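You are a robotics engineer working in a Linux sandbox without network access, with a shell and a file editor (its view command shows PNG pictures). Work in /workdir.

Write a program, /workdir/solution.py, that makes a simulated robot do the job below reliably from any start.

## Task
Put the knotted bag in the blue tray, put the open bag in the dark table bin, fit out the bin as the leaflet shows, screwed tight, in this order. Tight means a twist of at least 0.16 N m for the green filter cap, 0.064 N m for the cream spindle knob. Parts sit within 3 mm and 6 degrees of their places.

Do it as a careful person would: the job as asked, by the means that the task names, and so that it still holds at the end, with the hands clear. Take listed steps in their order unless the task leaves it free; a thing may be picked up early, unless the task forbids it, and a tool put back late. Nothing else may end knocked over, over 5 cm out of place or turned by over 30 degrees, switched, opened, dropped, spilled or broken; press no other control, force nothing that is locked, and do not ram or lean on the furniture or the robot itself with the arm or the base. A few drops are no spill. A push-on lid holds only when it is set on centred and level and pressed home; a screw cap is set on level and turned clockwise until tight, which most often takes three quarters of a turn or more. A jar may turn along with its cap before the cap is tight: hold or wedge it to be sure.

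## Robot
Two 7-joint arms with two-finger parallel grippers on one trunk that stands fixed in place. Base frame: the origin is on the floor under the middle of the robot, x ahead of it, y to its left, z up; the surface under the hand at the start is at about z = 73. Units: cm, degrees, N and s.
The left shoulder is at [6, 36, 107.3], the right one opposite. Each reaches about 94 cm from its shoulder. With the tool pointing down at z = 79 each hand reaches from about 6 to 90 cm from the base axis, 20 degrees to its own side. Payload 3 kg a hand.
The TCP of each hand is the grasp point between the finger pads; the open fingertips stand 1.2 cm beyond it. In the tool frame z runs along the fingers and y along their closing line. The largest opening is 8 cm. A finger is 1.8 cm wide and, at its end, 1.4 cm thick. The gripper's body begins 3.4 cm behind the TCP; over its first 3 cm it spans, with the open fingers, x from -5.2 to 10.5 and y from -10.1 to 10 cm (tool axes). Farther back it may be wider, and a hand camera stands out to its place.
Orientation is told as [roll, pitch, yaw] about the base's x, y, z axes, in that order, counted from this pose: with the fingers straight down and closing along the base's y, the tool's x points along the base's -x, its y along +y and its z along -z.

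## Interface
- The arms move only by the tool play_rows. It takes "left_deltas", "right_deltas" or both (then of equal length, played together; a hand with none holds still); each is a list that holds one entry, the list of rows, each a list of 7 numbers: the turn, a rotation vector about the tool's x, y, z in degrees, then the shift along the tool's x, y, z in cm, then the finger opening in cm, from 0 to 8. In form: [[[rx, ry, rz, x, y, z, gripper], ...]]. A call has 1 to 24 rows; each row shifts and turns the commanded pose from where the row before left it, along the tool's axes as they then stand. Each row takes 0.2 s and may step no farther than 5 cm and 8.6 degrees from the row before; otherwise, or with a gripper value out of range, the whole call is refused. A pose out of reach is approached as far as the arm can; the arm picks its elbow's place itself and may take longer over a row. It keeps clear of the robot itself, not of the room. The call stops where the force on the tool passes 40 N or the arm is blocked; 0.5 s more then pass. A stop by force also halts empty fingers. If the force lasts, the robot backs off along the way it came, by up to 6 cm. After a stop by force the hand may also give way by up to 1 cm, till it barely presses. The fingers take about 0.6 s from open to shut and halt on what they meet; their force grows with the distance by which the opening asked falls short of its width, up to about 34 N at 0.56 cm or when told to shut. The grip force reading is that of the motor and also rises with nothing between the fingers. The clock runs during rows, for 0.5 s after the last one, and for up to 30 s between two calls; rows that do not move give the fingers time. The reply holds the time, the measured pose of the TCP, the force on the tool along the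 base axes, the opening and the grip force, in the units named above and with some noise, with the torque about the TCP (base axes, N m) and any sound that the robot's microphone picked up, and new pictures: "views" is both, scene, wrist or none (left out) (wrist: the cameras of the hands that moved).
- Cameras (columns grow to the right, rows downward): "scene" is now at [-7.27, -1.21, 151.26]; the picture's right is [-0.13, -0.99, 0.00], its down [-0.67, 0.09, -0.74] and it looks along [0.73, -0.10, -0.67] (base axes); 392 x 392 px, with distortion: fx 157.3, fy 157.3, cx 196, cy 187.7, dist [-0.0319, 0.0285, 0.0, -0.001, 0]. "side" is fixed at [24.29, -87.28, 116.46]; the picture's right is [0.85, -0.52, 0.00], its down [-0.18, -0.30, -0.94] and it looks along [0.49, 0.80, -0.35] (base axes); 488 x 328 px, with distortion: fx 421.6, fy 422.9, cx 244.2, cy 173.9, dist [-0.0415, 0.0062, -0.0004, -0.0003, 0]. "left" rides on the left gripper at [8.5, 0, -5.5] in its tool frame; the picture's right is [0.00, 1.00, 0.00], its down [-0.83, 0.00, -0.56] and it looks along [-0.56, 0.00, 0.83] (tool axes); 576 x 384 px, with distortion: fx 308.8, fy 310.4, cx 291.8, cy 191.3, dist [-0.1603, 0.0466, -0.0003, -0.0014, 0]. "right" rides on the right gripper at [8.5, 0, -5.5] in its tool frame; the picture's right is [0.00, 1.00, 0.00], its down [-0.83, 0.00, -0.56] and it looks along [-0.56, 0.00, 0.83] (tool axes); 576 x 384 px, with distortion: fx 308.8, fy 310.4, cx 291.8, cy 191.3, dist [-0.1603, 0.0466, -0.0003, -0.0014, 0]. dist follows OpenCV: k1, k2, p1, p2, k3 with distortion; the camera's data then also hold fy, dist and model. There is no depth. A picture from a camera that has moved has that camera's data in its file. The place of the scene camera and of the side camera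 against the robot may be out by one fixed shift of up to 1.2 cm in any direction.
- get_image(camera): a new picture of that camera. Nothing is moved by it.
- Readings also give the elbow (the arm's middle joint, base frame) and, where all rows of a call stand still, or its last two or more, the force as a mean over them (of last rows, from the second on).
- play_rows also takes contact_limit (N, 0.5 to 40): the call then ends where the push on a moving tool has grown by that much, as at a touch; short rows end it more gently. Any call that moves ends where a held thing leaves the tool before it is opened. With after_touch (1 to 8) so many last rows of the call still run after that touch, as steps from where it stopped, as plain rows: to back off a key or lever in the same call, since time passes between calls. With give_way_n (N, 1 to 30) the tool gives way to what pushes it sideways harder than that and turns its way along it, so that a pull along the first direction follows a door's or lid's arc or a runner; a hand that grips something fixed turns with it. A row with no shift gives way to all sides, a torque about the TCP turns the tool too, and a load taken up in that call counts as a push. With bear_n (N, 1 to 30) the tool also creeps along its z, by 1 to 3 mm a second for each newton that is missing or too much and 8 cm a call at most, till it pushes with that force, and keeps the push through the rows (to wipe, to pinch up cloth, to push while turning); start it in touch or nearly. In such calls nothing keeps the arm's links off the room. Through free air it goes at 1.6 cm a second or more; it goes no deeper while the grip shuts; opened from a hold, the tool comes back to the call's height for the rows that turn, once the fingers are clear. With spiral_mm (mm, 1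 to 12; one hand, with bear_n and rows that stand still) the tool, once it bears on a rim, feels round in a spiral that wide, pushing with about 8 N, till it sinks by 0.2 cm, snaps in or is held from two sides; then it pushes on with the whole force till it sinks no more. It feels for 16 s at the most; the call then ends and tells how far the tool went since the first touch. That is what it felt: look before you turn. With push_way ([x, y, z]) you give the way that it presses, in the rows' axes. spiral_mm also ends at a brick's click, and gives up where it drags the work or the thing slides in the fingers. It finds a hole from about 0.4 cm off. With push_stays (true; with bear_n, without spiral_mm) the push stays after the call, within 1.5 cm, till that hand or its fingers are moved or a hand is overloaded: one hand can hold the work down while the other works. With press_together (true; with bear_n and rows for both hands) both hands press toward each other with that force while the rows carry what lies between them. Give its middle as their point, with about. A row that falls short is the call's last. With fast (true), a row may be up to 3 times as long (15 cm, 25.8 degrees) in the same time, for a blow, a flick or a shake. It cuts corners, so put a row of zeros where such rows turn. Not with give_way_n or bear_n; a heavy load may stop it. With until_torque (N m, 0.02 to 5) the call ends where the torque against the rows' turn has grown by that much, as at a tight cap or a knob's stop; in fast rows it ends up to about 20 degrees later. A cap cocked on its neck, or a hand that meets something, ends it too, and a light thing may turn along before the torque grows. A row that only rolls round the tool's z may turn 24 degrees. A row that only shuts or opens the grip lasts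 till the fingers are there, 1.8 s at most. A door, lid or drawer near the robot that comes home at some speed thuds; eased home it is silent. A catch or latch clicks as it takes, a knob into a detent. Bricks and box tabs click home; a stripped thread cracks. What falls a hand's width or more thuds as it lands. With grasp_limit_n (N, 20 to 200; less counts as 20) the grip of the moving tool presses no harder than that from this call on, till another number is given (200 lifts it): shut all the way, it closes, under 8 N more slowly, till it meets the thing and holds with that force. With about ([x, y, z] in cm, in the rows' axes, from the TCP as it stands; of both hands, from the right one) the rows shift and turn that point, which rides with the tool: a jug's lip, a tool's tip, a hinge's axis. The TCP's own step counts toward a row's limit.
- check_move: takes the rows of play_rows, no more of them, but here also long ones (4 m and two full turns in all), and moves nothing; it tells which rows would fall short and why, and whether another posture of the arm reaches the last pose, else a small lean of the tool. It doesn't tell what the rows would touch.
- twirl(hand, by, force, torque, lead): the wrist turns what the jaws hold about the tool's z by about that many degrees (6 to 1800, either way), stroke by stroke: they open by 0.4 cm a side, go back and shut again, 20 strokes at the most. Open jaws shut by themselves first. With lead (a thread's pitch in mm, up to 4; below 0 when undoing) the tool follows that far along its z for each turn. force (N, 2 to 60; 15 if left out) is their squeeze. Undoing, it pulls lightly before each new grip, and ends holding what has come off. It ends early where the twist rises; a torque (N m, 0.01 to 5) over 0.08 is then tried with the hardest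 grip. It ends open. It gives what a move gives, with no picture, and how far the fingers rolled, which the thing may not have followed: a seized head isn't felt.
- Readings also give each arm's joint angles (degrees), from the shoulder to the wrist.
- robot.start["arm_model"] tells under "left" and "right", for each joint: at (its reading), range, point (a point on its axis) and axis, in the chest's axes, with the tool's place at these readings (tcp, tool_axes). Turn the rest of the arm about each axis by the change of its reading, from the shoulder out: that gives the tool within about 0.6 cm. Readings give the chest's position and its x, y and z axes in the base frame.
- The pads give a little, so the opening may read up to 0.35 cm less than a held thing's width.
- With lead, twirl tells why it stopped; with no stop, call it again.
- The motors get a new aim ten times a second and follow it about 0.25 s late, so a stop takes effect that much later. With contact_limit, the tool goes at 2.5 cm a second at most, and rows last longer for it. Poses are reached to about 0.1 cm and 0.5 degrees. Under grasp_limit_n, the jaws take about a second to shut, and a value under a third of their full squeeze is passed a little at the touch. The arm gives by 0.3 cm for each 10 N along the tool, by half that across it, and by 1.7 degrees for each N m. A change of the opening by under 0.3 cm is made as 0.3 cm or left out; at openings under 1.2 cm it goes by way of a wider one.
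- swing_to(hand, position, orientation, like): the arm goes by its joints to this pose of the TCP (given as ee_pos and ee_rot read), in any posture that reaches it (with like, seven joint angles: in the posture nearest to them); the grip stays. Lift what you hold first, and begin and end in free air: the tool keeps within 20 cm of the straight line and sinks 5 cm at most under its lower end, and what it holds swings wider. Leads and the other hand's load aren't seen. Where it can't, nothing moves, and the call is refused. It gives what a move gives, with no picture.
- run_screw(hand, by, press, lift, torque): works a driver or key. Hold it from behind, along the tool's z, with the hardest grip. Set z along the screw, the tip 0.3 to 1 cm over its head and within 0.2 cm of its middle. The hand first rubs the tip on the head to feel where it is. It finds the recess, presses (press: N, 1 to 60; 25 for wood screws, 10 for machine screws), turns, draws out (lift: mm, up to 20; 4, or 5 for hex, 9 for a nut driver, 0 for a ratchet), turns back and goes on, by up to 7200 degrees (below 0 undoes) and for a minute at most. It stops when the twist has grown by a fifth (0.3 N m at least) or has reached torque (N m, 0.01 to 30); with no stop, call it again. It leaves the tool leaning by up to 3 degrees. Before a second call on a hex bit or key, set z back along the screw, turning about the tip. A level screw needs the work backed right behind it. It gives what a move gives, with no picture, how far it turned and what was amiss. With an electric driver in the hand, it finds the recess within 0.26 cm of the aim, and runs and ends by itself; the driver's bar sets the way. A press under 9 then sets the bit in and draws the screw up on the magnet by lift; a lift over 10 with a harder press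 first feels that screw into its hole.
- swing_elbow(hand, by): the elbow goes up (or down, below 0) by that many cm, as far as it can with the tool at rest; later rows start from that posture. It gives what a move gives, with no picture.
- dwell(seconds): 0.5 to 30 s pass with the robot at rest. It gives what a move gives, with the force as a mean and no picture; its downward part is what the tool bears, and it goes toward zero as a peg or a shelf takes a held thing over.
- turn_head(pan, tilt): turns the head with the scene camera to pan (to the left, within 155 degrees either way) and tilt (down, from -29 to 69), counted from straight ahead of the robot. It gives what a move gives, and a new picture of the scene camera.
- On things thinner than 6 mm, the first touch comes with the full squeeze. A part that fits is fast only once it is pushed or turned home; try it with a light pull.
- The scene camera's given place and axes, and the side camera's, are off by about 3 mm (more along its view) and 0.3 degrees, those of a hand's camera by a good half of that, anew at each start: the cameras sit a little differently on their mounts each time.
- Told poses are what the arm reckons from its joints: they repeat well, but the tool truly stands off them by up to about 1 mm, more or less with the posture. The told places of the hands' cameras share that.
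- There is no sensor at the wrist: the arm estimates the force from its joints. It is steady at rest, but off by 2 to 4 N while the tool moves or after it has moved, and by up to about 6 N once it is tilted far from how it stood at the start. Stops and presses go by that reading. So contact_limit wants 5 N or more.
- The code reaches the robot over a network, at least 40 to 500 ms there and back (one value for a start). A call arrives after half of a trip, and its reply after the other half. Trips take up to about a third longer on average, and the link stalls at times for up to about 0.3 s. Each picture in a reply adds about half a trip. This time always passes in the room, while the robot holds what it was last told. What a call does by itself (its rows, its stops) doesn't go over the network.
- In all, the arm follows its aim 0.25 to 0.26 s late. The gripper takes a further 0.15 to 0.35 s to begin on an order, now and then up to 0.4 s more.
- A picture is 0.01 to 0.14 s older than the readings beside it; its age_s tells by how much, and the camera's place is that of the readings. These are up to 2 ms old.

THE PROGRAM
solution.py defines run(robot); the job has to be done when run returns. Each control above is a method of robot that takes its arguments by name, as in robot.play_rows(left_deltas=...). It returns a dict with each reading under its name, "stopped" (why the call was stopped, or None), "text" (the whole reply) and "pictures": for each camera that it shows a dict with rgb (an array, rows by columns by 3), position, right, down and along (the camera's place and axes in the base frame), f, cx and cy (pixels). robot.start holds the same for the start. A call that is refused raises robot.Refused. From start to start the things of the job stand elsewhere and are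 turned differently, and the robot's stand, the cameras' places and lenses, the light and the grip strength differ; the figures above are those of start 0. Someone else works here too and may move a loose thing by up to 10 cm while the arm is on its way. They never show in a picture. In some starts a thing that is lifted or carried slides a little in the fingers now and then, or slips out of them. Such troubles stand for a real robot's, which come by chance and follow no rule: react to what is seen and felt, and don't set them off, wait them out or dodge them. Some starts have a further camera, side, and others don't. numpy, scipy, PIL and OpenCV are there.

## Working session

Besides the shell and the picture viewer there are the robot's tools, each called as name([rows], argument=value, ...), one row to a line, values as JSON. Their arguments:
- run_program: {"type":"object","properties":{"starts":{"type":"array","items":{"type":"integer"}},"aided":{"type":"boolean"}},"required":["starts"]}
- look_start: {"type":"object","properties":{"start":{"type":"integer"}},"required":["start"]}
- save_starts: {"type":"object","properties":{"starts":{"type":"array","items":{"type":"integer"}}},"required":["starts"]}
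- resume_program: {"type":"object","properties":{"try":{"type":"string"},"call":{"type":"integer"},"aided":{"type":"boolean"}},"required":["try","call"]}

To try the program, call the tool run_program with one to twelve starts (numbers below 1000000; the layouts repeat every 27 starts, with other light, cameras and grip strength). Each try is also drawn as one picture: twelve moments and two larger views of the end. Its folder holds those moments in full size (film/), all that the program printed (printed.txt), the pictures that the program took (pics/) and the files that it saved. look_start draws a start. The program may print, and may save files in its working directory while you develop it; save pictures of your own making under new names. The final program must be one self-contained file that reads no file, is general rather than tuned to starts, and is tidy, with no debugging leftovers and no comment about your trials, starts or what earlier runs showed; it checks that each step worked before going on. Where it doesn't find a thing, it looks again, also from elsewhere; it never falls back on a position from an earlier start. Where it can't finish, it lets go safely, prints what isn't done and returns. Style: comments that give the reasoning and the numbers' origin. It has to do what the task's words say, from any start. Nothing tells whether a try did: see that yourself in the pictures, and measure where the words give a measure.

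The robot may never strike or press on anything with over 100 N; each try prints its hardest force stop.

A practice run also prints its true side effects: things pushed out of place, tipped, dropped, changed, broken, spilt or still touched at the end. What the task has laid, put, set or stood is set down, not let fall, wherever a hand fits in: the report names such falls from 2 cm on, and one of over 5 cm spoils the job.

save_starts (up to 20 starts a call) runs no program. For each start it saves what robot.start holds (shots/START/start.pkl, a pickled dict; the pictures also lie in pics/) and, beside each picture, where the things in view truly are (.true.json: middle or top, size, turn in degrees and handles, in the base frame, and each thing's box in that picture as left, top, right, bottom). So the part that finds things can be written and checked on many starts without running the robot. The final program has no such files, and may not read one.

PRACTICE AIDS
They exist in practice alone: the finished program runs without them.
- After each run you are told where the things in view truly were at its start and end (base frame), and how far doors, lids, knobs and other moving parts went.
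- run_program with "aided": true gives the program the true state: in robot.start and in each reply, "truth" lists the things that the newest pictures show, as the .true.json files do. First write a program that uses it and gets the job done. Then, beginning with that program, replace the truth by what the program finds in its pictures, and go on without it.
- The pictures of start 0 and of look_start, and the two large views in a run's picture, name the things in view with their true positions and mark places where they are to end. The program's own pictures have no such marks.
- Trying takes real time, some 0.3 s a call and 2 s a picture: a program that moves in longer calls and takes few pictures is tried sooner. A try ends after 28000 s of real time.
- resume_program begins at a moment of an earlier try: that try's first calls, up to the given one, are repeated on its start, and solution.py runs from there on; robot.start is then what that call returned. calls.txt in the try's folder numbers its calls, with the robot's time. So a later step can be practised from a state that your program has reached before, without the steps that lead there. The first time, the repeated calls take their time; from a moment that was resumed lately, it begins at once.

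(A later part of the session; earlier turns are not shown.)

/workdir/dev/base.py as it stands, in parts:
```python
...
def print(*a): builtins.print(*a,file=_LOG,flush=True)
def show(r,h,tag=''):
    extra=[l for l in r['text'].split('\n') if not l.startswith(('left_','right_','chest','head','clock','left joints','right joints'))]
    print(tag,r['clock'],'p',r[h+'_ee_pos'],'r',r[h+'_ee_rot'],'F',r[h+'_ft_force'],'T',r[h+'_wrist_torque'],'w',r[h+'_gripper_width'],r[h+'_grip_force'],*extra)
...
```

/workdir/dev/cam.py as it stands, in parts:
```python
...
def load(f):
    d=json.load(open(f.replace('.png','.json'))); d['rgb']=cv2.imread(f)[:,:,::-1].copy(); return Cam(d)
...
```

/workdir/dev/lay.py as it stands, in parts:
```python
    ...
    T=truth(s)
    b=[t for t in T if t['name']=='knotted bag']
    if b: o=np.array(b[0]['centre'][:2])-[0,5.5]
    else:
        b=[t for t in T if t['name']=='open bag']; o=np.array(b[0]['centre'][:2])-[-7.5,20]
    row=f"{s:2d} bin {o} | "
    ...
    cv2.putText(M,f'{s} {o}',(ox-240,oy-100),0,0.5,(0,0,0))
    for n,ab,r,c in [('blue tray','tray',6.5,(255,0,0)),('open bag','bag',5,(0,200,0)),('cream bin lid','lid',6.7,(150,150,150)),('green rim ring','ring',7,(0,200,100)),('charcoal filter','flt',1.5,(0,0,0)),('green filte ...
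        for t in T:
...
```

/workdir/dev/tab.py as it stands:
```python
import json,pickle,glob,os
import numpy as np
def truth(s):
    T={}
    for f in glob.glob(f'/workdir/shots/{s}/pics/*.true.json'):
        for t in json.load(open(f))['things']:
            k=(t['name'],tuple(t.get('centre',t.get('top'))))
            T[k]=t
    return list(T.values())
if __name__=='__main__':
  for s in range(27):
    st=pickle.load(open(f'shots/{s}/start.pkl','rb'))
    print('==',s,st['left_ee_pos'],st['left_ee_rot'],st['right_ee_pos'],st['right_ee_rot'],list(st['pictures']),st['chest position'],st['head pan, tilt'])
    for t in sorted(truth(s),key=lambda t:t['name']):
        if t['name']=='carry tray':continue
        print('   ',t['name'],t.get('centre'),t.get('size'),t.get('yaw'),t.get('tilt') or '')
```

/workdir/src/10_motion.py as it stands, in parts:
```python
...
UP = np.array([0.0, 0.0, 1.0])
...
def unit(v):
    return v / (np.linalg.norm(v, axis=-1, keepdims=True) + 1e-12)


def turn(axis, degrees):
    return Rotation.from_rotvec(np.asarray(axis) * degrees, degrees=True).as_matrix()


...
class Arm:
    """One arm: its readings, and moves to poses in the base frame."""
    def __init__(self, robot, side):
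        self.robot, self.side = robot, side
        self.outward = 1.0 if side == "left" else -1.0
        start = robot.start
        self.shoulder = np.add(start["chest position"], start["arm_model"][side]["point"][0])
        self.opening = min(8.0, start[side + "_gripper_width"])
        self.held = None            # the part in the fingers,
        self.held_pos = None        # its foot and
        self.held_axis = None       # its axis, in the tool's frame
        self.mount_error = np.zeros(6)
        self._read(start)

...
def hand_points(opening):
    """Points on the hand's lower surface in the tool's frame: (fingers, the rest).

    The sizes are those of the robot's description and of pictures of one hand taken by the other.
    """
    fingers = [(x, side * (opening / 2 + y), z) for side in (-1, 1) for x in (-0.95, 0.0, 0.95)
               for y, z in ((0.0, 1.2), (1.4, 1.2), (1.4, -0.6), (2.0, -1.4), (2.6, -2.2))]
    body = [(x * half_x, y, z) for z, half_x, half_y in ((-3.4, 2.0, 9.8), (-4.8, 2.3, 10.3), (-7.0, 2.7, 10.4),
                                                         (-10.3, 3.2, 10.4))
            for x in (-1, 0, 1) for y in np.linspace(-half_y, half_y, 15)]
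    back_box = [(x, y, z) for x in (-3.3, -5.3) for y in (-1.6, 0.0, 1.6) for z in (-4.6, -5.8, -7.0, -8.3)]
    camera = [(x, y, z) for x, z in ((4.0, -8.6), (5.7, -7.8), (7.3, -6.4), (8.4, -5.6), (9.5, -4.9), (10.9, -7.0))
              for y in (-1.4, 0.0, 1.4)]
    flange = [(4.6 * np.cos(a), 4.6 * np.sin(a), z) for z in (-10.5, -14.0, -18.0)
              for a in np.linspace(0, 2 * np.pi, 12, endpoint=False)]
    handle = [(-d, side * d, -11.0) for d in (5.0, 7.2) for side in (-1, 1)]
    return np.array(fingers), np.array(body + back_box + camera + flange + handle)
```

View /workdir/v/a.png

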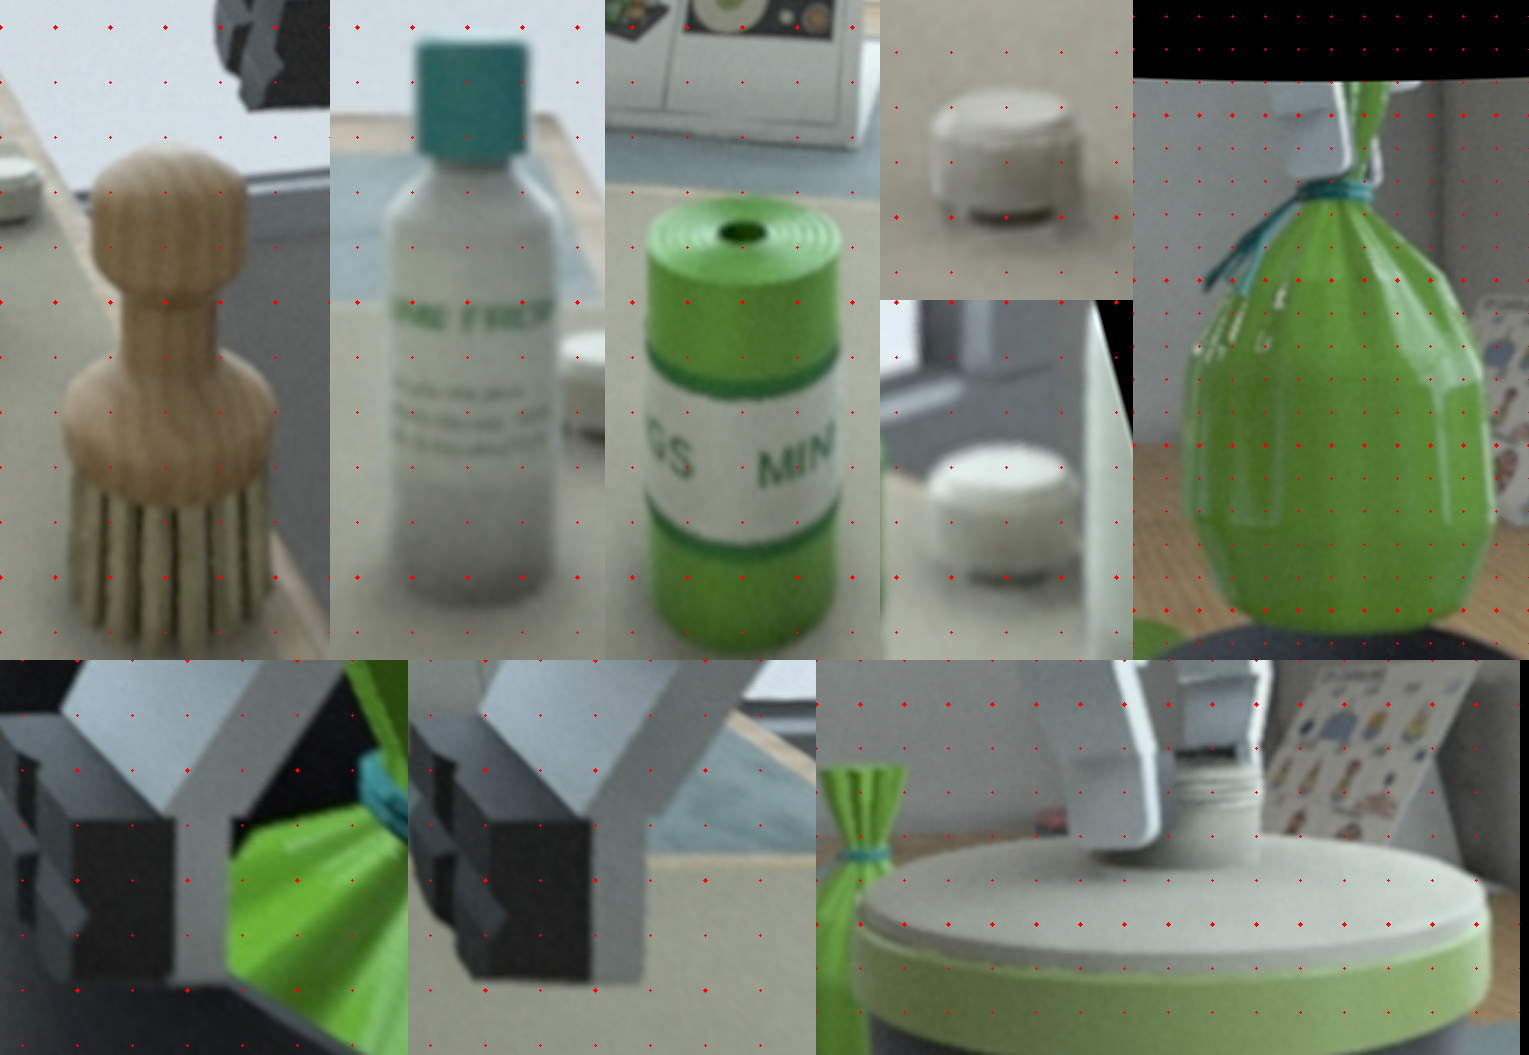

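```bash
cd /workdir; df -h . | tail -1; cat > src/00_head.py <<'E'
"""Change the bag of a table bin and fit the bin out as its leaflet shows.

Order of work: knotted bag into the tray, open bag into the bin, then the leaflet's steps: rim
ring, lid, charcoal filter, filter cap (screwed), two bag rolls, two spindle knobs (screwed),
brush and scent bottle.

Every thing has a small model (outline and colours). It is found by colour in pictures of the
hand cameras and pinned down by fitting the model's edges. The same models are the obstacles
from which each grip, each carrying height and each screwing stroke is chosen.

Units are cm, degrees, N and N m; places are in the robot's base frame unless said otherwise.
"""

import functools
import itertools

import cv2
import numpy as np
from scipy.ndimage import maximum_filter
from scipy.spatial.transform import Rotation
E
cat > src/20_things.py <<'E'


# ---------------------------------------------------------------- the things

TABLE_Z = 73.0
BOARD_Z = TABLE_Z + 0.9     # the work board is 9 mm thick

# Ranges of log brightness, log(green / red) and log(green / blue), each less that of the beige
# board in the same picture, which takes out exposure and colour cast. Measured on the parts.
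COLOURS = {
    "green": ((-1.0, 0.3), (0.25, 1.2), (0.45, 2.5)),
    "lime": ((-0.8, 0.4), (0.08, 0.35), (0.25, 1.2)),
    "cream": ((0.1, 0.9), (-0.05, 0.08), (-0.2, 0.05)),
    "pale": ((-0.5, 0.7), (-0.05, 0.2), (-0.25, 0.15)),
    "dark": ((-2.5, -0.35), (-0.1, 0.15), (-0.4, -0.05)),
    "blue": ((-0.7, 0.5), (0.15, 0.7), (-0.6, -0.22)),
    "teal": ((-0.8, 0.4), (0.3, 1.3), (-0.25, 0.1)),
    "wood": ((-0.7, 0.4), (-0.4, -0.1), (0.05, 0.5)),
    "straw": ((-1.3, 0.0), (-0.25, 0.05), (0.0, 0.5)),
}


class Kind:
    """The shape of a thing, and how it is held.

    outline: (radius, height, colour of the next stretch) from the middle of the foot outward,
        up and over the top; the thing is this line turned about its axis.
    extras:  more such outlines, each with its place on the thing.
    slab:    half length, half width, height and colour of a rectangular base.
    grip:    height above the foot at which the lowest corner of the fingertips is to be.
    grip_radius: for things taken by their wall, the wall's distance from the axis.
    widths:  the least and the most that the jaws read when they hold it.
    """

    def __init__(self, name, outline, extras=(), slab=None, grip=0.0, grip_radius=0.0, widths=(0.0, 0.0)):
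        self.name, self.slab = name, slab
        self.grip, self.grip_radius, self.widths = grip, grip_radius, widths
        self.pieces = [((0.0, 0.0), outline)] + list(extras)
        self.radius = max(point[0] for point in outline)
        self.height = max(point[1] for point in outline)
        self.paint, self.surround = self._colour_samples()

    def stretches(self):
        """Each straight stretch of the outlines: place, its two ends, its outward normal, its colour."""
        for place, outline in self.pieces:
            yield [(np.array([*place, 0.0]), np.array(a[:2], float), np.array(b[:2], float),
                    unit(np.array([b[1] - a[1], a[0] - b[0]], float)), a[2]) for a, b in zip(outline, outline[1:])]

    def _colour_samples(self):
        """Points on the surface with their normal, area and colour; and points just off each corner
        of the outline with the normals of the two faces that meet there."""
        paint, surround = [], []
        round_about = np.linspace(0, 2 * np.pi, 8, endpoint=False)
        for piece in itertools.islice(self.stretches(), 1):
            for place, a, b, normal, colour in piece:
                length = np.linalg.norm(b - a)
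                for share in ((0.25, 0.75) if length > 1.4 else (0.5,)):
                    middle = a + share * (b - a)
                    for point, facing in zip(lathe(middle, round_about + share), lathe(normal, round_about + share)):
                        paint.append((place + point, facing, middle[0] * min(length, max(1.4, length / 2)), colour))
            for (place, _, b, before, _), (_, _, _, after, _) in zip(piece, piece[1:]):
                if before[0] * after[1] - before[1] * after[0] > 0.3 and before[0] + after[0] > 0 and not self.slab:
                    off = b + (0.5 + 0.1 * self.radius) * unit(before + after)
                    surround += zip(place + lathe(off, round_about), lathe(before, round_about),
                                    lathe(after, round_about))
        if self.slab:
            half_x, half_y, top, colour, middle = self.slab
            for x, y in itertools.product(np.linspace(-0.9, 0.9, 5), repeat=2):
                point = np.array([middle[0] + x * half_x, middle[1] + y * half_y, top])
                paint.append((point, UP, half_x * half_y / 6, colour))
                if max(abs(x), abs(y)) > 0.8:
                    surround.append((point + 2.4 * np.array([x, y, 0]), UP, -UP))
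        return [np.array(column) for column in zip(*paint)], [np.array(column) for column in zip(*surround)]

    def edges(self, eye):
        """Points and directions of the edges that show from eye, all in the thing's own frame."""
        points, directions = [], []
        for piece in self.stretches():
            seen_from = eye - piece[0][0]
            bearing, away = np.arctan2(seen_from[1], seen_from[0]), np.hypot(*seen_from[:2])
            for (place, _, b, before, colour), (_, _, _, after, next_colour) in zip(piece, piece[1:]):
                angles = bearing + np.linspace(0, 2 * np.pi, int(12 + 14 * b[0]), endpoint=False)
                rim = lathe(b, angles)
                sight = unit(seen_from - rim)
                one, other = ((lathe(normal, angles) * sight).sum(1) for normal in (before, after))
                shows = one * other < 0
                if colour != next_colour or before @ after < 0.5:
                    shows |= (one > 0) & (other > 0)
                points.append(place + rim[shows])
                directions.append(lathe((1.0, 0.0), angles + np.pi / 2)[shows])
            for place, a, b, normal, _ in piece:
                # A wall shows as two lines, where the line of sight grazes it.
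                cosine = (normal @ a - normal[1] * seen_from[2]) / (normal[0] * away + 1e-9)
                count = int(np.linalg.norm(b - a) / 0.3)
                if abs(cosine) < 1 and normal[0] > 0 and count:
                    for angle in bearing + np.array([[-1.0], [1.0]]) * np.arccos(cosine):
                        low, high = lathe(a, angle), lathe(b, angle)
                        points.append(place + low + (np.arange(count)[:, None] + 0.5) / count * (high - low))
                        directions.append(np.repeat(unit(high - low), count, axis=0))
        if self.slab:
            half_x, half_y, top, _, middle = self.slab
            corners = np.array([(middle[0] + x * half_x, middle[1] + y * half_y, top)
                                for x, y in ((-1, -1), (1, -1), (1, 1), (-1, 1), (-1, -1))])
            for a, b in zip(corners, corners[1:]):
                points.append(a + np.linspace(0.1, 0.9, 25)[:, None] * (b - a))
                directions.append(np.tile(unit(b - a), (25, 1)))
        return np.vstack(points), np.vstack(directions)


def lathe(point, angles):
    """A (radius, height) pair turned about the z axis by each of the angles."""
    return np.stack([point[0] * np.cos(angles), point[0] * np.sin(angles), np.full(len(angles), point[1])], axis=1)


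def socket(inner, top):
    return [(0, 1.5, "dark"), (inner + 0.31, 1.5, "dark"), (inner + 0.31, top, "dark"), (inner, top, "dark"),
            (inner, 1.5, "dark")][1:]


# All sizes were measured in close pictures of the parts. The bin's frame has its origin under
# the middle of the drum; its y axis points from the sockets to the drum.
SPINDLES = ((-3.3, -10.2), (3.3, -10.2))
BRUSH_SOCKET, BOTTLE_SOCKET = (-3.3, -15.5), (3.3, -15.5)
SPINDLE = [(0.37, 1.8, "pale"), (0.37, 8.0, "pale"), (0.3, 8.1, "pale"), (0.3, 9.4, "pale"), (0, 9.4, "pale")]

BIN = Kind("bin", [(5.8, 1.5, "dark"), (6.55, 14.6, "dark"), (6.3, 14.6, "dark")],
           extras=[(BRUSH_SOCKET, socket(2.04, 3.0)), (BOTTLE_SOCKET, socket(1.64, 3.82)),
                   (SPINDLES[0], SPINDLE), (SPINDLES[1], SPINDLE)],
           slab=(7.2, 13.0, 1.35, "dark", (0.0, -5.5)))
TRAY = Kind("tray", [(5.0, 0.4, "blue"), (0, 0.4, "blue")], slab=(6.45, 6.45, 3.45, "blue", (0.0, 0.0)))
KNOTTED_BAG = Kind("knotted bag", [(0, 0, "green"), (3.4, 0, "green"), (4.6, 3.0, "green"), (4.6, 7.5, "green"),
                                   (3.3, 10.0, "green"), (0.9, 12.4, "green"), (1.9, 16.5, "green"),
                                   (0, 16.5, "green")], grip=13.0, widths=(1.0, 3.2))
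OPEN_BAG = Kind("open bag", [(0, 0, "green"), (4.0, 0, "green"), (5.0, 10.9, "green"), (4.95, 10.9, "green"),
                             (4.0, 0.5, "green")], grip=8.8, grip_radius=4.9, widths=(0.06, 0.7))
RING = Kind("rim ring", [(5.55, 0, "lime"), (6.15, 0, "lime"), (6.15, 0.8, "lime"), (6.95, 0.8, "lime"),
                         (6.95, 2.15, "lime"), (5.57, 2.2, "lime"), (5.55, 0, "lime"), (6.15, 0, "lime")],
            grip=0.7, grip_radius=6.25, widths=(1.1, 1.8))
LID = Kind("lid", [(5.4, 0.7, "pale"), (6.7, 0.7, "pale"), (6.68, 1.1, "cream"), (1.9, 1.7, "pale"),
                   (1.9, 3.6, "cream"), (1.55, 3.6, "pale"), (1.55, 2.6, "pale")], grip=2.1, widths=(3.5, 4.1))
FILTER = Kind("filter", [(0, 0, "dark"), (1.47, 0, "dark"), (1.47, 2.17, "dark"), (0, 2.2, "dark")],
              grip=1.1, widths=(2.6, 3.2))
CAP = Kind("filter cap", [(0, 0, "lime"), (2.45, 0, "lime"), (2.45, 2.68, "lime"), (0, 2.7, "lime")],
           grip=0.8, widths=(4.5, 5.2))
ROLL = Kind("bag roll", [(0.45, 0, "green"), (1.73, 0, "green"), (1.74, 1.75, "pale"), (1.74, 4.25, "green"),
                         (1.72, 6.18, "green"), (0.45, 6.2, "green"), (0.45, 5.9, "green")],
            grip=4.4, widths=(3.1, 3.7))
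KNOB = Kind("spindle knob", [(0.7, 0.35, "pale"), (1.36, 0.4, "pale"), (1.36, 1.6, "cream"), (1.12, 1.88, "cream"),
                             (0, 1.9, "cream")], grip=0.45, widths=(2.4, 3.0))
BRUSH = Kind("brush", [(0, 0, "straw"), (1.85, 0, "straw"), (1.8, 2.0, "wood"), (1.95, 2.4, "wood"),
                       (1.9, 3.2, "wood"), (1.5, 3.7, "wood"), (0.87, 4.0, "wood"), (0.87, 5.2, "wood"),
                       (1.4, 5.8, "wood"), (1.42, 6.9, "wood"), (1.15, 7.4, "wood"), (0.6, 7.67, "wood"),
                       (0, 7.7, "wood")], grip=5.4, widths=(2.4, 3.1))
BOTTLE = Kind("scent bottle", [(0, 0, "pale"), (1.55, 0.05, "pale"), (1.56, 6.6, "pale"), (0.8, 7.5, "pale"),
                               (1.03, 7.7, "teal"), (1.03, 9.72, "teal"), (0, 9.8, "teal")],
              grip=7.8, widths=(1.7, 2.3))


class Thing:
    """A thing of the job: where the middle of its foot is, and how it is turned."""

    def __init__(self, kind):
        self.kind, self.name = kind, kind.name
        self.pos, self.axes = None, np.eye(3)
        self.done = False

    @property
    def tilt(self):
        return np.degrees(np.arccos(np.clip(self.axes[2, 2], -1, 1)))

    def at(self, x, y, z):
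        return self.pos + self.axes @ np.array([x, y, z])

    def columns(self):
        """The room it takes, as upright columns: x, y, half length, half width, turn, corner radius, top."""
        columns, lean = [], np.sin(np.radians(self.tilt))
        for place, outline in self.kind.pieces:
            for radius, height, _ in outline:
                covered = any(r >= radius - 0.05 and z > height for r, z, _ in outline)
                if radius > 0 and not (covered and self.tilt < 10):
                    x, y, z = self.at(*place, height)
                    columns.append((x, y, 0.0, 0.0, 0.0, radius, z + radius * lean))
        if self.kind.slab:
            half_x, half_y, top, _, middle = self.kind.slab
            x, y, z = self.at(*middle, top + 0.1)
            columns.append((x, y, half_x, half_y, np.arctan2(self.axes[1, 0], self.axes[0, 0]), 0.0, z))
        return columns


def gaps(points, things):
    """Each point's distance from the nearest of the things; below 0 inside one."""
    columns = [column for thing in things if thing.pos is not None for column in thing.columns()]
    if not columns:
        return np.full(points.shape[:-1], np.inf)
    x, y, half_x, half_y, angle, radius, top = np.array(columns, np.float32).T
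    points = points.astype(np.float32)
    dx, dy = points[..., 0, None] - x, points[..., 1, None] - y
    along = np.abs(dx * np.cos(angle) + dy * np.sin(angle)) - half_x
    across = np.abs(dy * np.cos(angle) - dx * np.sin(angle)) - half_y
    aside = np.hypot(np.maximum(along, 0), np.maximum(across, 0)) + np.minimum(np.maximum(along, across), 0) - radius
    above = points[..., 2, None] - top
    outside = np.hypot(np.maximum(aside, 0), np.maximum(above, 0))
    return (outside + np.minimum(np.maximum(aside, above), 0)).min(axis=-1)
E
cat > src/30_vision.py <<'E'


# -------------------------------------------------------------------- seeing

class View:
    """One picture of a hand camera, with the hand's pose at that moment."""

    def __init__(self, picture, arm):
        left, _, right = np.linalg.svd(np.array([picture["right"], picture["down"], picture["along"]], float))
        self.axes = (left @ right).T
        self.eye = np.asarray(picture["position"], float) + arm.axes @ arm.mount_error
        self.focal = np.array([picture["f"], picture.get("fy", picture["f"])])
        self.centre = np.array([picture["cx"], picture["cy"]])
        self.dist = np.asarray(picture.get("dist", np.zeros(5)), float)
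        self.tool_pos, self.tool_axes, self.width = arm.pos, arm.axes, arm.width
        self.image = cv2.GaussianBlur(np.asarray(picture["rgb"], np.float32), (0, 0), 0.7)
        self.size = np.array(self.image.shape[1::-1])
        self.tones = None
        self._likeness = {}

    def project(self, points):
        local = (points - self.eye) @ self.axes
        depth = np.maximum(local[..., 2], 1e-2)
        x, y = local[..., 0] / depth, local[..., 1] / depth
        r2 = np.minimum(x * x + y * y, 3.0)     # beyond the picture's corners the lens model means nothing
        k1, k2, p1, p2, k3 = self.dist
        radial = 1 + r2 * (k1 + r2 * (k2 + r2 * k3))
        bent = np.stack([x * radial + 2 * p1 * x * y + p2 * (r2 + 2 * x * x),
                         y * radial + p1 * (r2 + 2 * y * y) + 2 * p2 * x * y], axis=-1)
        return bent * self.focal + self.centre

    def in_frame(self, pixels):
        return ((pixels > 3) & (pixels < self.size - 4)).all(axis=-1)

    def behind_fingers(self, points):
        local, eye = (points - self.tool_pos) @ self.tool_axes, (self.eye - self.tool_pos) @ self.tool_axes
        hidden = np.zeros(points.shape[:-1], bool)
        for x in (-0.9, -0.3, 0.3, 0.9):        # cuts through the 1.8 cm wide fingers
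            share = (eye[0] - x) / np.maximum(eye[0] - local[..., 0], 1e-3)
            out = np.abs(eye[1] + share * (local[..., 1] - eye[1])) - self.width / 2
            z = eye[2] + share * (local[..., 2] - eye[2])
            hidden |= (share < 1.02) & (z < 1.1) & (out > -0.15) & (out < 1.6 + np.clip(-0.4 - z, 0, 1.3))
        return hidden

    def shows(self, points, blockers):
        """Which of the points are in the picture and hidden neither by a finger nor by a blocker."""
        visible = self.in_frame(self.project(points)) & ~self.behind_fingers(points)
        sight = self.eye - points[visible]
        length = np.linalg.norm(sight, axis=1, keepdims=True)
        steps = np.minimum(np.r_[0.5:4:0.5, 4:24:1.0], length - 1.0) / length
        visible[visible] = (gaps(points[visible, None] + steps[..., None] * sight[:, None], blockers) > 0.1).all(axis=1)
        return visible

    def sample(self, image, pixels):
        pixels = pixels.astype(np.float32)
        return cv2.remap(image, pixels[..., 0], pixels[..., 1], cv2.INTER_LINEAR, borderMode=cv2.BORDER_REPLICATE)

    def balance(self, board_points, blockers):
        """Express the colours against the board's, which is what most of those points show."""
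        logs = np.log(cv2.GaussianBlur(self.image, (0, 0), 0.8) + 6.0)
        tones = np.dstack([logs.mean(axis=2), logs[..., 1] - logs[..., 0], logs[..., 1] - logs[..., 2]])
        seen = board_points[self.shows(board_points, blockers)]
        board = self.sample(tones, self.project(seen)[None])[0] if len(seen) > 8 else tones.reshape(-1, 3)[::50]
        self.tones = tones - np.median(board, axis=0)
        self._likeness = {}

    def likeness(self, colour):
        """For each pixel, 1 where it has that colour, falling to 0 outside the colour's ranges."""
        if colour not in self._likeness:
            low, high = np.array(COLOURS[colour], np.float32).T
            excess = np.maximum(np.maximum(low - self.tones, self.tones - high), 0) / np.float32([0.08, 0.03, 0.05])
            self._likeness[colour] = np.exp(-0.5 * (excess ** 2).sum(axis=2))
        return self._likeness[colour]

    def colour_match(self, kind, feet, axes):
        """For each of many places of a thing: how well its colours show there, less how much of
        them shows just around it; and the share of it that is in view."""
        points, normals, areas, colours = kind.paint
        points = feet[:, None] + points @ axes.T
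        weights = areas * np.maximum((unit(self.eye - points) * (normals @ axes.T)).sum(axis=2), 0)
        pixels = self.project(points)
        seen = weights * (self.in_frame(pixels) & ~self.behind_fingers(points))
        match = np.zeros_like(seen)
        for colour in set(colours):
            match[:, colours == colour] = self.sample(self.likeness(colour), pixels[:, colours == colour])
        # Pale and straw faces are much like the board, so they say little.
        telling = seen * np.where(np.isin(colours, ("pale", "straw")), 0.15, 1.0)
        score = (match * telling).sum(axis=1) / (telling.sum(axis=1) + 1e-6)

        points, before, after = kind.surround
        points = feet[:, None] + points @ axes.T
        sight = self.eye - points
        around = (sight * (before @ axes.T)).sum(axis=2) * (sight * (after @ axes.T)).sum(axis=2) < 0
        spill = self.sample(self.likeness(kind.colour), self.project(points))
        score -= 0.6 * (spill * around).sum(axis=1) / (around.sum(axis=1) + 1e-6)
        return score, seen.sum(axis=1) / (weights.sum(axis=1) + 1e-6)

    def edge_profiles(self, points, directions, reach):
        """Pixels and normals of model edges, and the picture's contrast across each, in half pixels."""
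        pixels = self.project(points)
        along = unit(self.project(points + 0.01 * directions) - pixels)
        normals = along[:, ::-1] * [-1, 1]
        across = pixels[:, None] + np.arange(-reach - 0.5, reach + 0.6, 0.5)[:, None] * normals[:, None]
        colours = sum(self.sample(self.image, across + k * along[:, None]) for k in (-1.2, 0, 1.2)) / 3
        return pixels, normals, np.linalg.norm(colours[:, 2:] - colours[:, :-2], axis=2)


SHIFT_X, SHIFT_Y, SHIFT_Z, TURN_X, TURN_Y, TURN_Z = np.diag([1.0, 1.0, 1.0] + [np.pi / 180] * 3)


def fit_edges(views, edges_of, pos, axes, freedom, sweep=2):
    """Move a model (pos, axes) until its edges lie on those of the pictures.

    edges_of(view, pos, axes) gives the edges that show. Each row of freedom is a way in which the
    model may be off, as shift and turn, by about the most to be expected. The first sweep of
    them are tried all through on a grid, then all are refined by least squares.
    Returns the pose and the share of the model's edges that were found.
    """
    freedom = np.array(freedom)
    total, found = np.zeros(len(freedom)), 0.0
    for reach, span in ((None, 1.0), (None, 0.25), (3, 0), (2, 0), (2, 0)):
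        slopes, profiles = [], []
        for view in views:
            points, directions = edges_of(view, pos, axes)
            if len(points) < 4:
                continue
            pixels, normals, profile = view.edge_profiles(points, directions, reach or 40)
            nudged = points + 0.01 * (freedom[:, None, :3] + np.cross(freedom[:, None, 3:], points - pos))
            slopes.append(100 * ((view.project(nudged) - pixels) * normals).sum(axis=2).T)
            profiles.append(profile)
        if sum(map(len, slopes)) < 15:
            return pos, axes, 0.0
        slopes, profiles = np.vstack(slopes), np.vstack(profiles)
        rows, middle = np.arange(len(slopes)), profiles.shape[1] // 2
        if reach is None:
            counts = np.clip(span * np.abs(slopes[:, :sweep]).mean(axis=0), 2, 20 if sweep < 3 else 9).astype(int)
            grid = np.array(list(itertools.product(*(np.linspace(-span, span, 2 * n + 1) for n in counts))))
            strength = profiles / (profiles + 8.0)      # so that a few glaring edges don't outvote the rest
            index = np.clip(np.rint(2 * grid @ slopes[:, :sweep].T).astype(int) + middle, 0, 2 * middle)
            step = np.zeros(len(freedom))
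            step[:sweep] = grid[(strength[rows, index].mean(axis=1) - 0.01 * (grid ** 2).sum(axis=1)).argmax()]
        else:
            peak = np.clip(profiles.argmax(axis=1), 1, 2 * middle - 1)
            before, top, after = (profiles[rows, peak + k] for k in (-1, 0, 1))
            clear = (top >= before) & (top >= after) & (top > 2.5)
            offset = (peak - middle + clear * 0.5 * (after - before) / np.maximum(2 * top - before - after, 1e-6)) / 2
            step = np.zeros(len(freedom))
            for _ in range(6):
                miss = offset - slopes @ step
                weights = clear * top / (top + 4.0) / (1 + (miss / (0.4 * reach)) ** 2) ** 2
                step = np.linalg.solve(slopes.T @ (slopes * weights[:, None]) + 4 * np.eye(len(step)),
                                       slopes.T @ (weights * offset) - 4 * total * (np.arange(len(step)) >= sweep))
            found = np.mean(clear & (np.abs(miss) < 1.0))
        total += step
        move = step @ freedom
        pos, axes = pos + move[:3], Rotation.from_rotvec(move[3:]).as_matrix() @ axes
    return pos, axes, found


def edges_of_kind(kind, blockers):
    """An edges_of for fit_edges: the edges of that kind of thing which neither it nor a blocker hides."""
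    def edges_of(view, pos, axes):
        eye = (view.eye - pos) @ axes
        points, directions = kind.edges(eye)
        keep = ~kind.hides(points, eye)
        points, directions = pos + points[keep] @ axes.T, directions[keep] @ axes.T
        keep = view.shows(points, blockers)
        return points[keep], directions[keep]
    return edges_of


def edges_of_fingertips(view, pos, axes):
    """The edges of the fingertips' faces toward the camera: black pad, white finger behind it."""
    points, directions = [], []
    lines = (((0.93, -0.45), (0.93, 0.8)), ((1.42, -0.45), (1.42, 0.8)), ((0.15, 0.91), (1.3, 0.91)),
             ((0.15, -0.55), (0.8, -0.55)))
    for side, (a, b) in itertools.product((-1, 1), lines):
        a, b = (np.array([0.9, side * (view.width / 2 + y), z]) for y, z in (a, b))
        points.append(np.linspace(a, b, 12))
        directions.append(np.tile(unit(b - a), (12, 1)))
    return pos + np.vstack(points) @ axes.T, np.vstack(directions) @ axes.T
E
python3 - <<'E'
import re
f='/workdir/src/20_things.py'; s=open(f).read()
s=s.replace('''    return [(0, 1.5, "dark"), (inner + 0.31, 1.5, "dark"), (inner + 0.31, top, "dark"), (inner, top, "dark"),
            (inner, 1.5, "dark")][1:]''','''    return [(inner + 0.31, 1.5, "dark"), (inner + 0.31, top, "dark"), (inner, top, "dark"), (inner, 1.5, "dark")]''')
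s=s.replace('''        self.paint, self.surround = self._colour_samples()
''','''        self.colour = [point[2] for point in outline if point[2] != "pale"][-1]
        self.paint, self.surround = self._colour_samples()
''')
s=s.replace('''    def edges(self, eye):''','''    def hides(self, points, eye):
        """Which points have one of the thing's own walls between them and eye (in its own frame)."""
        hidden = np.zeros(len(points), bool)
        steps = np.r_[0.15:3:0.15, 3:16:0.5]
        path = points[:, None] + steps[:, None] * unit(eye - points)[:, None]
        for piece in self.stretches():
            local = path - piece[0][0]
            flat = np.stack([np.hypot(local[..., 0], local[..., 1]), local[..., 2]], axis=-1)
            for _, a, b, normal, _ in piece:
                out, share = (flat - a) @ normal + 0.03, (flat - a) @ (b - a) / ((b - a) @ (b - a))
                share = (share[:, 1:] + share[:, :-1]) / 2
                hidden |= ((out[:, :-1] < 0) & (out[:, 1:] >= 0) & (share > 0) & (share < 1)).any(axis=1)
        return hidden

    def edges(self, eye):''')
open(f,'w').write(s)
f='/workdir/src/10_motion.py'; s=open(f).read()
s=s.replace("self.mount_error = np.zeros(6)","self.mount_error = np.zeros(3)  # of its camera, in the tool's frame"); open(f,'w').write(s)
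E
cat > dev/lib.py <<'E'
import sys,glob,pickle,json; sys.path.insert(0,'/workdir/dev')
for _f in sorted(glob.glob('/workdir/src/*.py')): exec(compile(open(_f).read(),_f,'exec'))
from tab import truth
exec(open('/workdir/dev/truthmap.py').read())
class FakeRobot:
    def __init__(s,st): s.start=st
def calib(pic,arm):
    arm.mount_error=np.zeros(3); v=View(pic,arm)
    fr=[np.r_[v.axes[:,i]*k,0,0,0] for i,k in((0,.45),(1,.45),(2,.45))]
    p,_,q=fit_edges([v],edges_of_fingertips,arm.pos,arm.axes,fr,3)
    arm.mount_error=(arm.pos-p)@arm.axes; return q
def draw(v,P,centre=None,half=None,size=300,g=.8,txt=''):
    uv=v.project(P) if len(P) else np.zeros((0,2))
    c=(uv.max(0)+uv.min(0))/2 if centre is None else centre; half=half or max(14,np.ptp(uv,axis=0).max()*.62); sc=size/2/half
    M=np.array([[-sc,0,size/2+sc*c[0]],[0,-sc,size/2+sc*c[1]]])
    im=cv2.warpAffine(v.image,M,(size,size),flags=cv2.INTER_CUBIC); im=(255*(np.clip(im,0,255)/255.)**g).astype(np.uint8)
    for u in uv@M[:,:2].T+M[:,2]: cv2.circle(im,(int(round(u[0])),int(round(u[1]))),1,(255,0,0),-1)
    cv2.putText(im,txt,(2,12),0,.4,(255,255,0))
    return im
def save(f,ims,cols):
    ims=list(ims)
    while len(ims)%cols: ims.append(np.zeros_like(ims[0]))
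    cv2.imwrite(f,np.vstack([np.hstack(ims[i:i+cols]) for i in range(0,len(ims),cols)])[:,:,::-1])
np.set_printoptions(precision=2,suppress=True,linewidth=200)
E
cat > dev/truthmap.py <<'E'
KINDMAP={'knotted bag':KNOTTED_BAG,'open bag':OPEN_BAG,'green rim ring':RING,'cream bin lid':LID,'charcoal filter':FILTER,'small bag roll':ROLL,'round wooden brush':BRUSH,'small scent bottle':BOTTLE,'green filter cap':CAP,'cream spindle knob':KNOB,'blue tray':TRAY,'dark table bin':BIN}
def true_things(T):
    out=[]
    for t in T:
        k=KINDMAP.get(t['name'])
        if k is None or 'centre' not in t: continue
        th=Thing(k); c=np.array(t['centre'],float); th.raw=t
        th.pos=np.array([c[0],c[1],t['foot_top_z'][0] if 'foot_top_z' in t else t['top_z']-10.9])
        if k.slab:
            th.axes=turn(UP,t['yaw']+90); th.pos=th.pos-th.axes@[*k.slab[4],0]
        out.append(th)
    return out
E
cat > /tmp/a.py <<'E'
exec(open('/workdir/dev/lib.py').read())
import collections
S=collections.defaultdict(list); ims=[]; E={'left':[],'right':[]}
for s in range(27):
    st=pickle.load(open(f'shots/{s}/start.pkl','rb')); TT=true_things(truth(s))
    kb=[t for t in TT if t.kind is OPEN_BAG][0]; o=kb.pos-[-7.5,20,0]
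    bp=np.array([(o[0]+x,o[1]+y,BOARD_Z) for x in np.arange(-15,18,2) for y in np.arange(-38,39,2)])
    for h in('left','right'):
        arm=Arm(FakeRobot(st),h); q=calib(st['pictures'][h],arm); v=View(st['pictures'][h],arm); E[h].append([*((v.eye-arm.pos)@arm.axes),q])
        if s<3: ims.append(draw(v,edges_of_fingertips(v,arm.pos,arm.axes)[0][:48],size=220))
        v.balance(bp,TT)
        for t in TT:
            if t.raw.get('tilt'): continue
            P,N,A,C=t.kind.paint; eye=(v.eye-t.pos)@t.axes
            ok=((unit(eye-P)*N).sum(1)>0.35)&~t.kind.hides(P,eye); P=t.pos+P@t.axes.T
            others=[u for u in TT if u is not t]
            ok&=v.shows(P,others)
            if ok.any():
                for c,x in zip(C[ok],v.sample(v.tones,v.project(P[ok])[None])[0]): S[t.name,c].append(x)
            if s==1:
                e=edges_of_kind(t.kind,others)(v,t.pos,t.axes)[0]
                if len(e)>25: ims.append(draw(v,e,size=220))
for h in E: print(h,np.median(E[h],0),np.std(E[h],0),np.min(E[h],0)[3])
for k in sorted(S,key=lambda k:k[1]): a=np.array(S[k]); print(*k,len(a),*np.percentile(a,[5,50,95],axis=0).T)
save('v/a.png',ims,7)
E
python3 /tmp/a.py
```

```text
/dev/vda        252G  1.5G   80G   2% /
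left [ 8.49  0.04 -5.53  0.89] [0.16 0.15 0.17 0.08] 0.59375
right [ 8.56  0.02 -5.52  0.88] [0.16 0.1  0.17 0.06] 0.7083333333333334
tray blue 1107 [-0.43  0.03  0.26] [0.27 0.32 0.35] [-0.32 -0.29 -0.27]
lid cream 569 [0.12 0.39 0.65] [0.03 0.04 0.05] [-0.08 -0.06 -0.04]
spindle knob cream 754 [-0.09  0.32  0.45] [0.01 0.03 0.04] [-0.07 -0.05 -0.01]
bin dark 1025 [-1.43 -0.65 -0.19] [-0.01  0.07  0.19] [-0.2  -0.17  0.07]
filter dark 681 [-1.67 -0.93 -0.67] [0.   0.06 0.08] [-0.17 -0.15 -0.03]
knotted bag green 582 [-0.96 -0.51 -0.06] [0.02 0.42 0.46] [-0.11  0.83  1.03]
open bag green 490 [-0.76 -0.48  0.16] [0.04 0.3  0.38] [0.02 0.64 0.84]
bag roll green 1121 [-1.13 -0.61 -0.03] [0.27 0.47 0.6 ] [0.31 0.65 0.95]
rim ring lime 390 [-0.82 -0.26  0.35] [0.09 0.15 0.18] [0.16 0.4  0.57]
filter cap lime 486 [-0.84  0.06  0.26] [0.12 0.16 0.18] [0.18 0.29 0.47]
lid pale 255 [-0.54 -0.22  0.22] [-0.01  0.02  0.04] [-0.05 -0.    0.03]
bag roll pale 275 [-0.37 -0.18  0.12] [0.03 0.07 0.13] [-0.03  0.02  0.09]
scent bottle pale 204 [-0.43 -0.15  0.36] [-0.    0.04  0.12] [-0.09 -0.01  0.08]
spindle knob pale 132 [-0.57 -0.36 -0.13] [-0.03  0.    0.04] [-0.02  0.03  0.1 ]
brush straw 107 [-1.06 -0.83 -0.57] [-0.1  -0.07 -0.03] [0.12 0.2  0.26]
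scent bottle teal 283 [-0.89 -0.04  0.22] [0.23 0.53 0.88] [-0.13 -0.11 -0.01]
brush wood 890 [-0.77 -0.24  0.19] [-0.23 -0.16 -0.08] [0.04 0.21 0.3 ]
```

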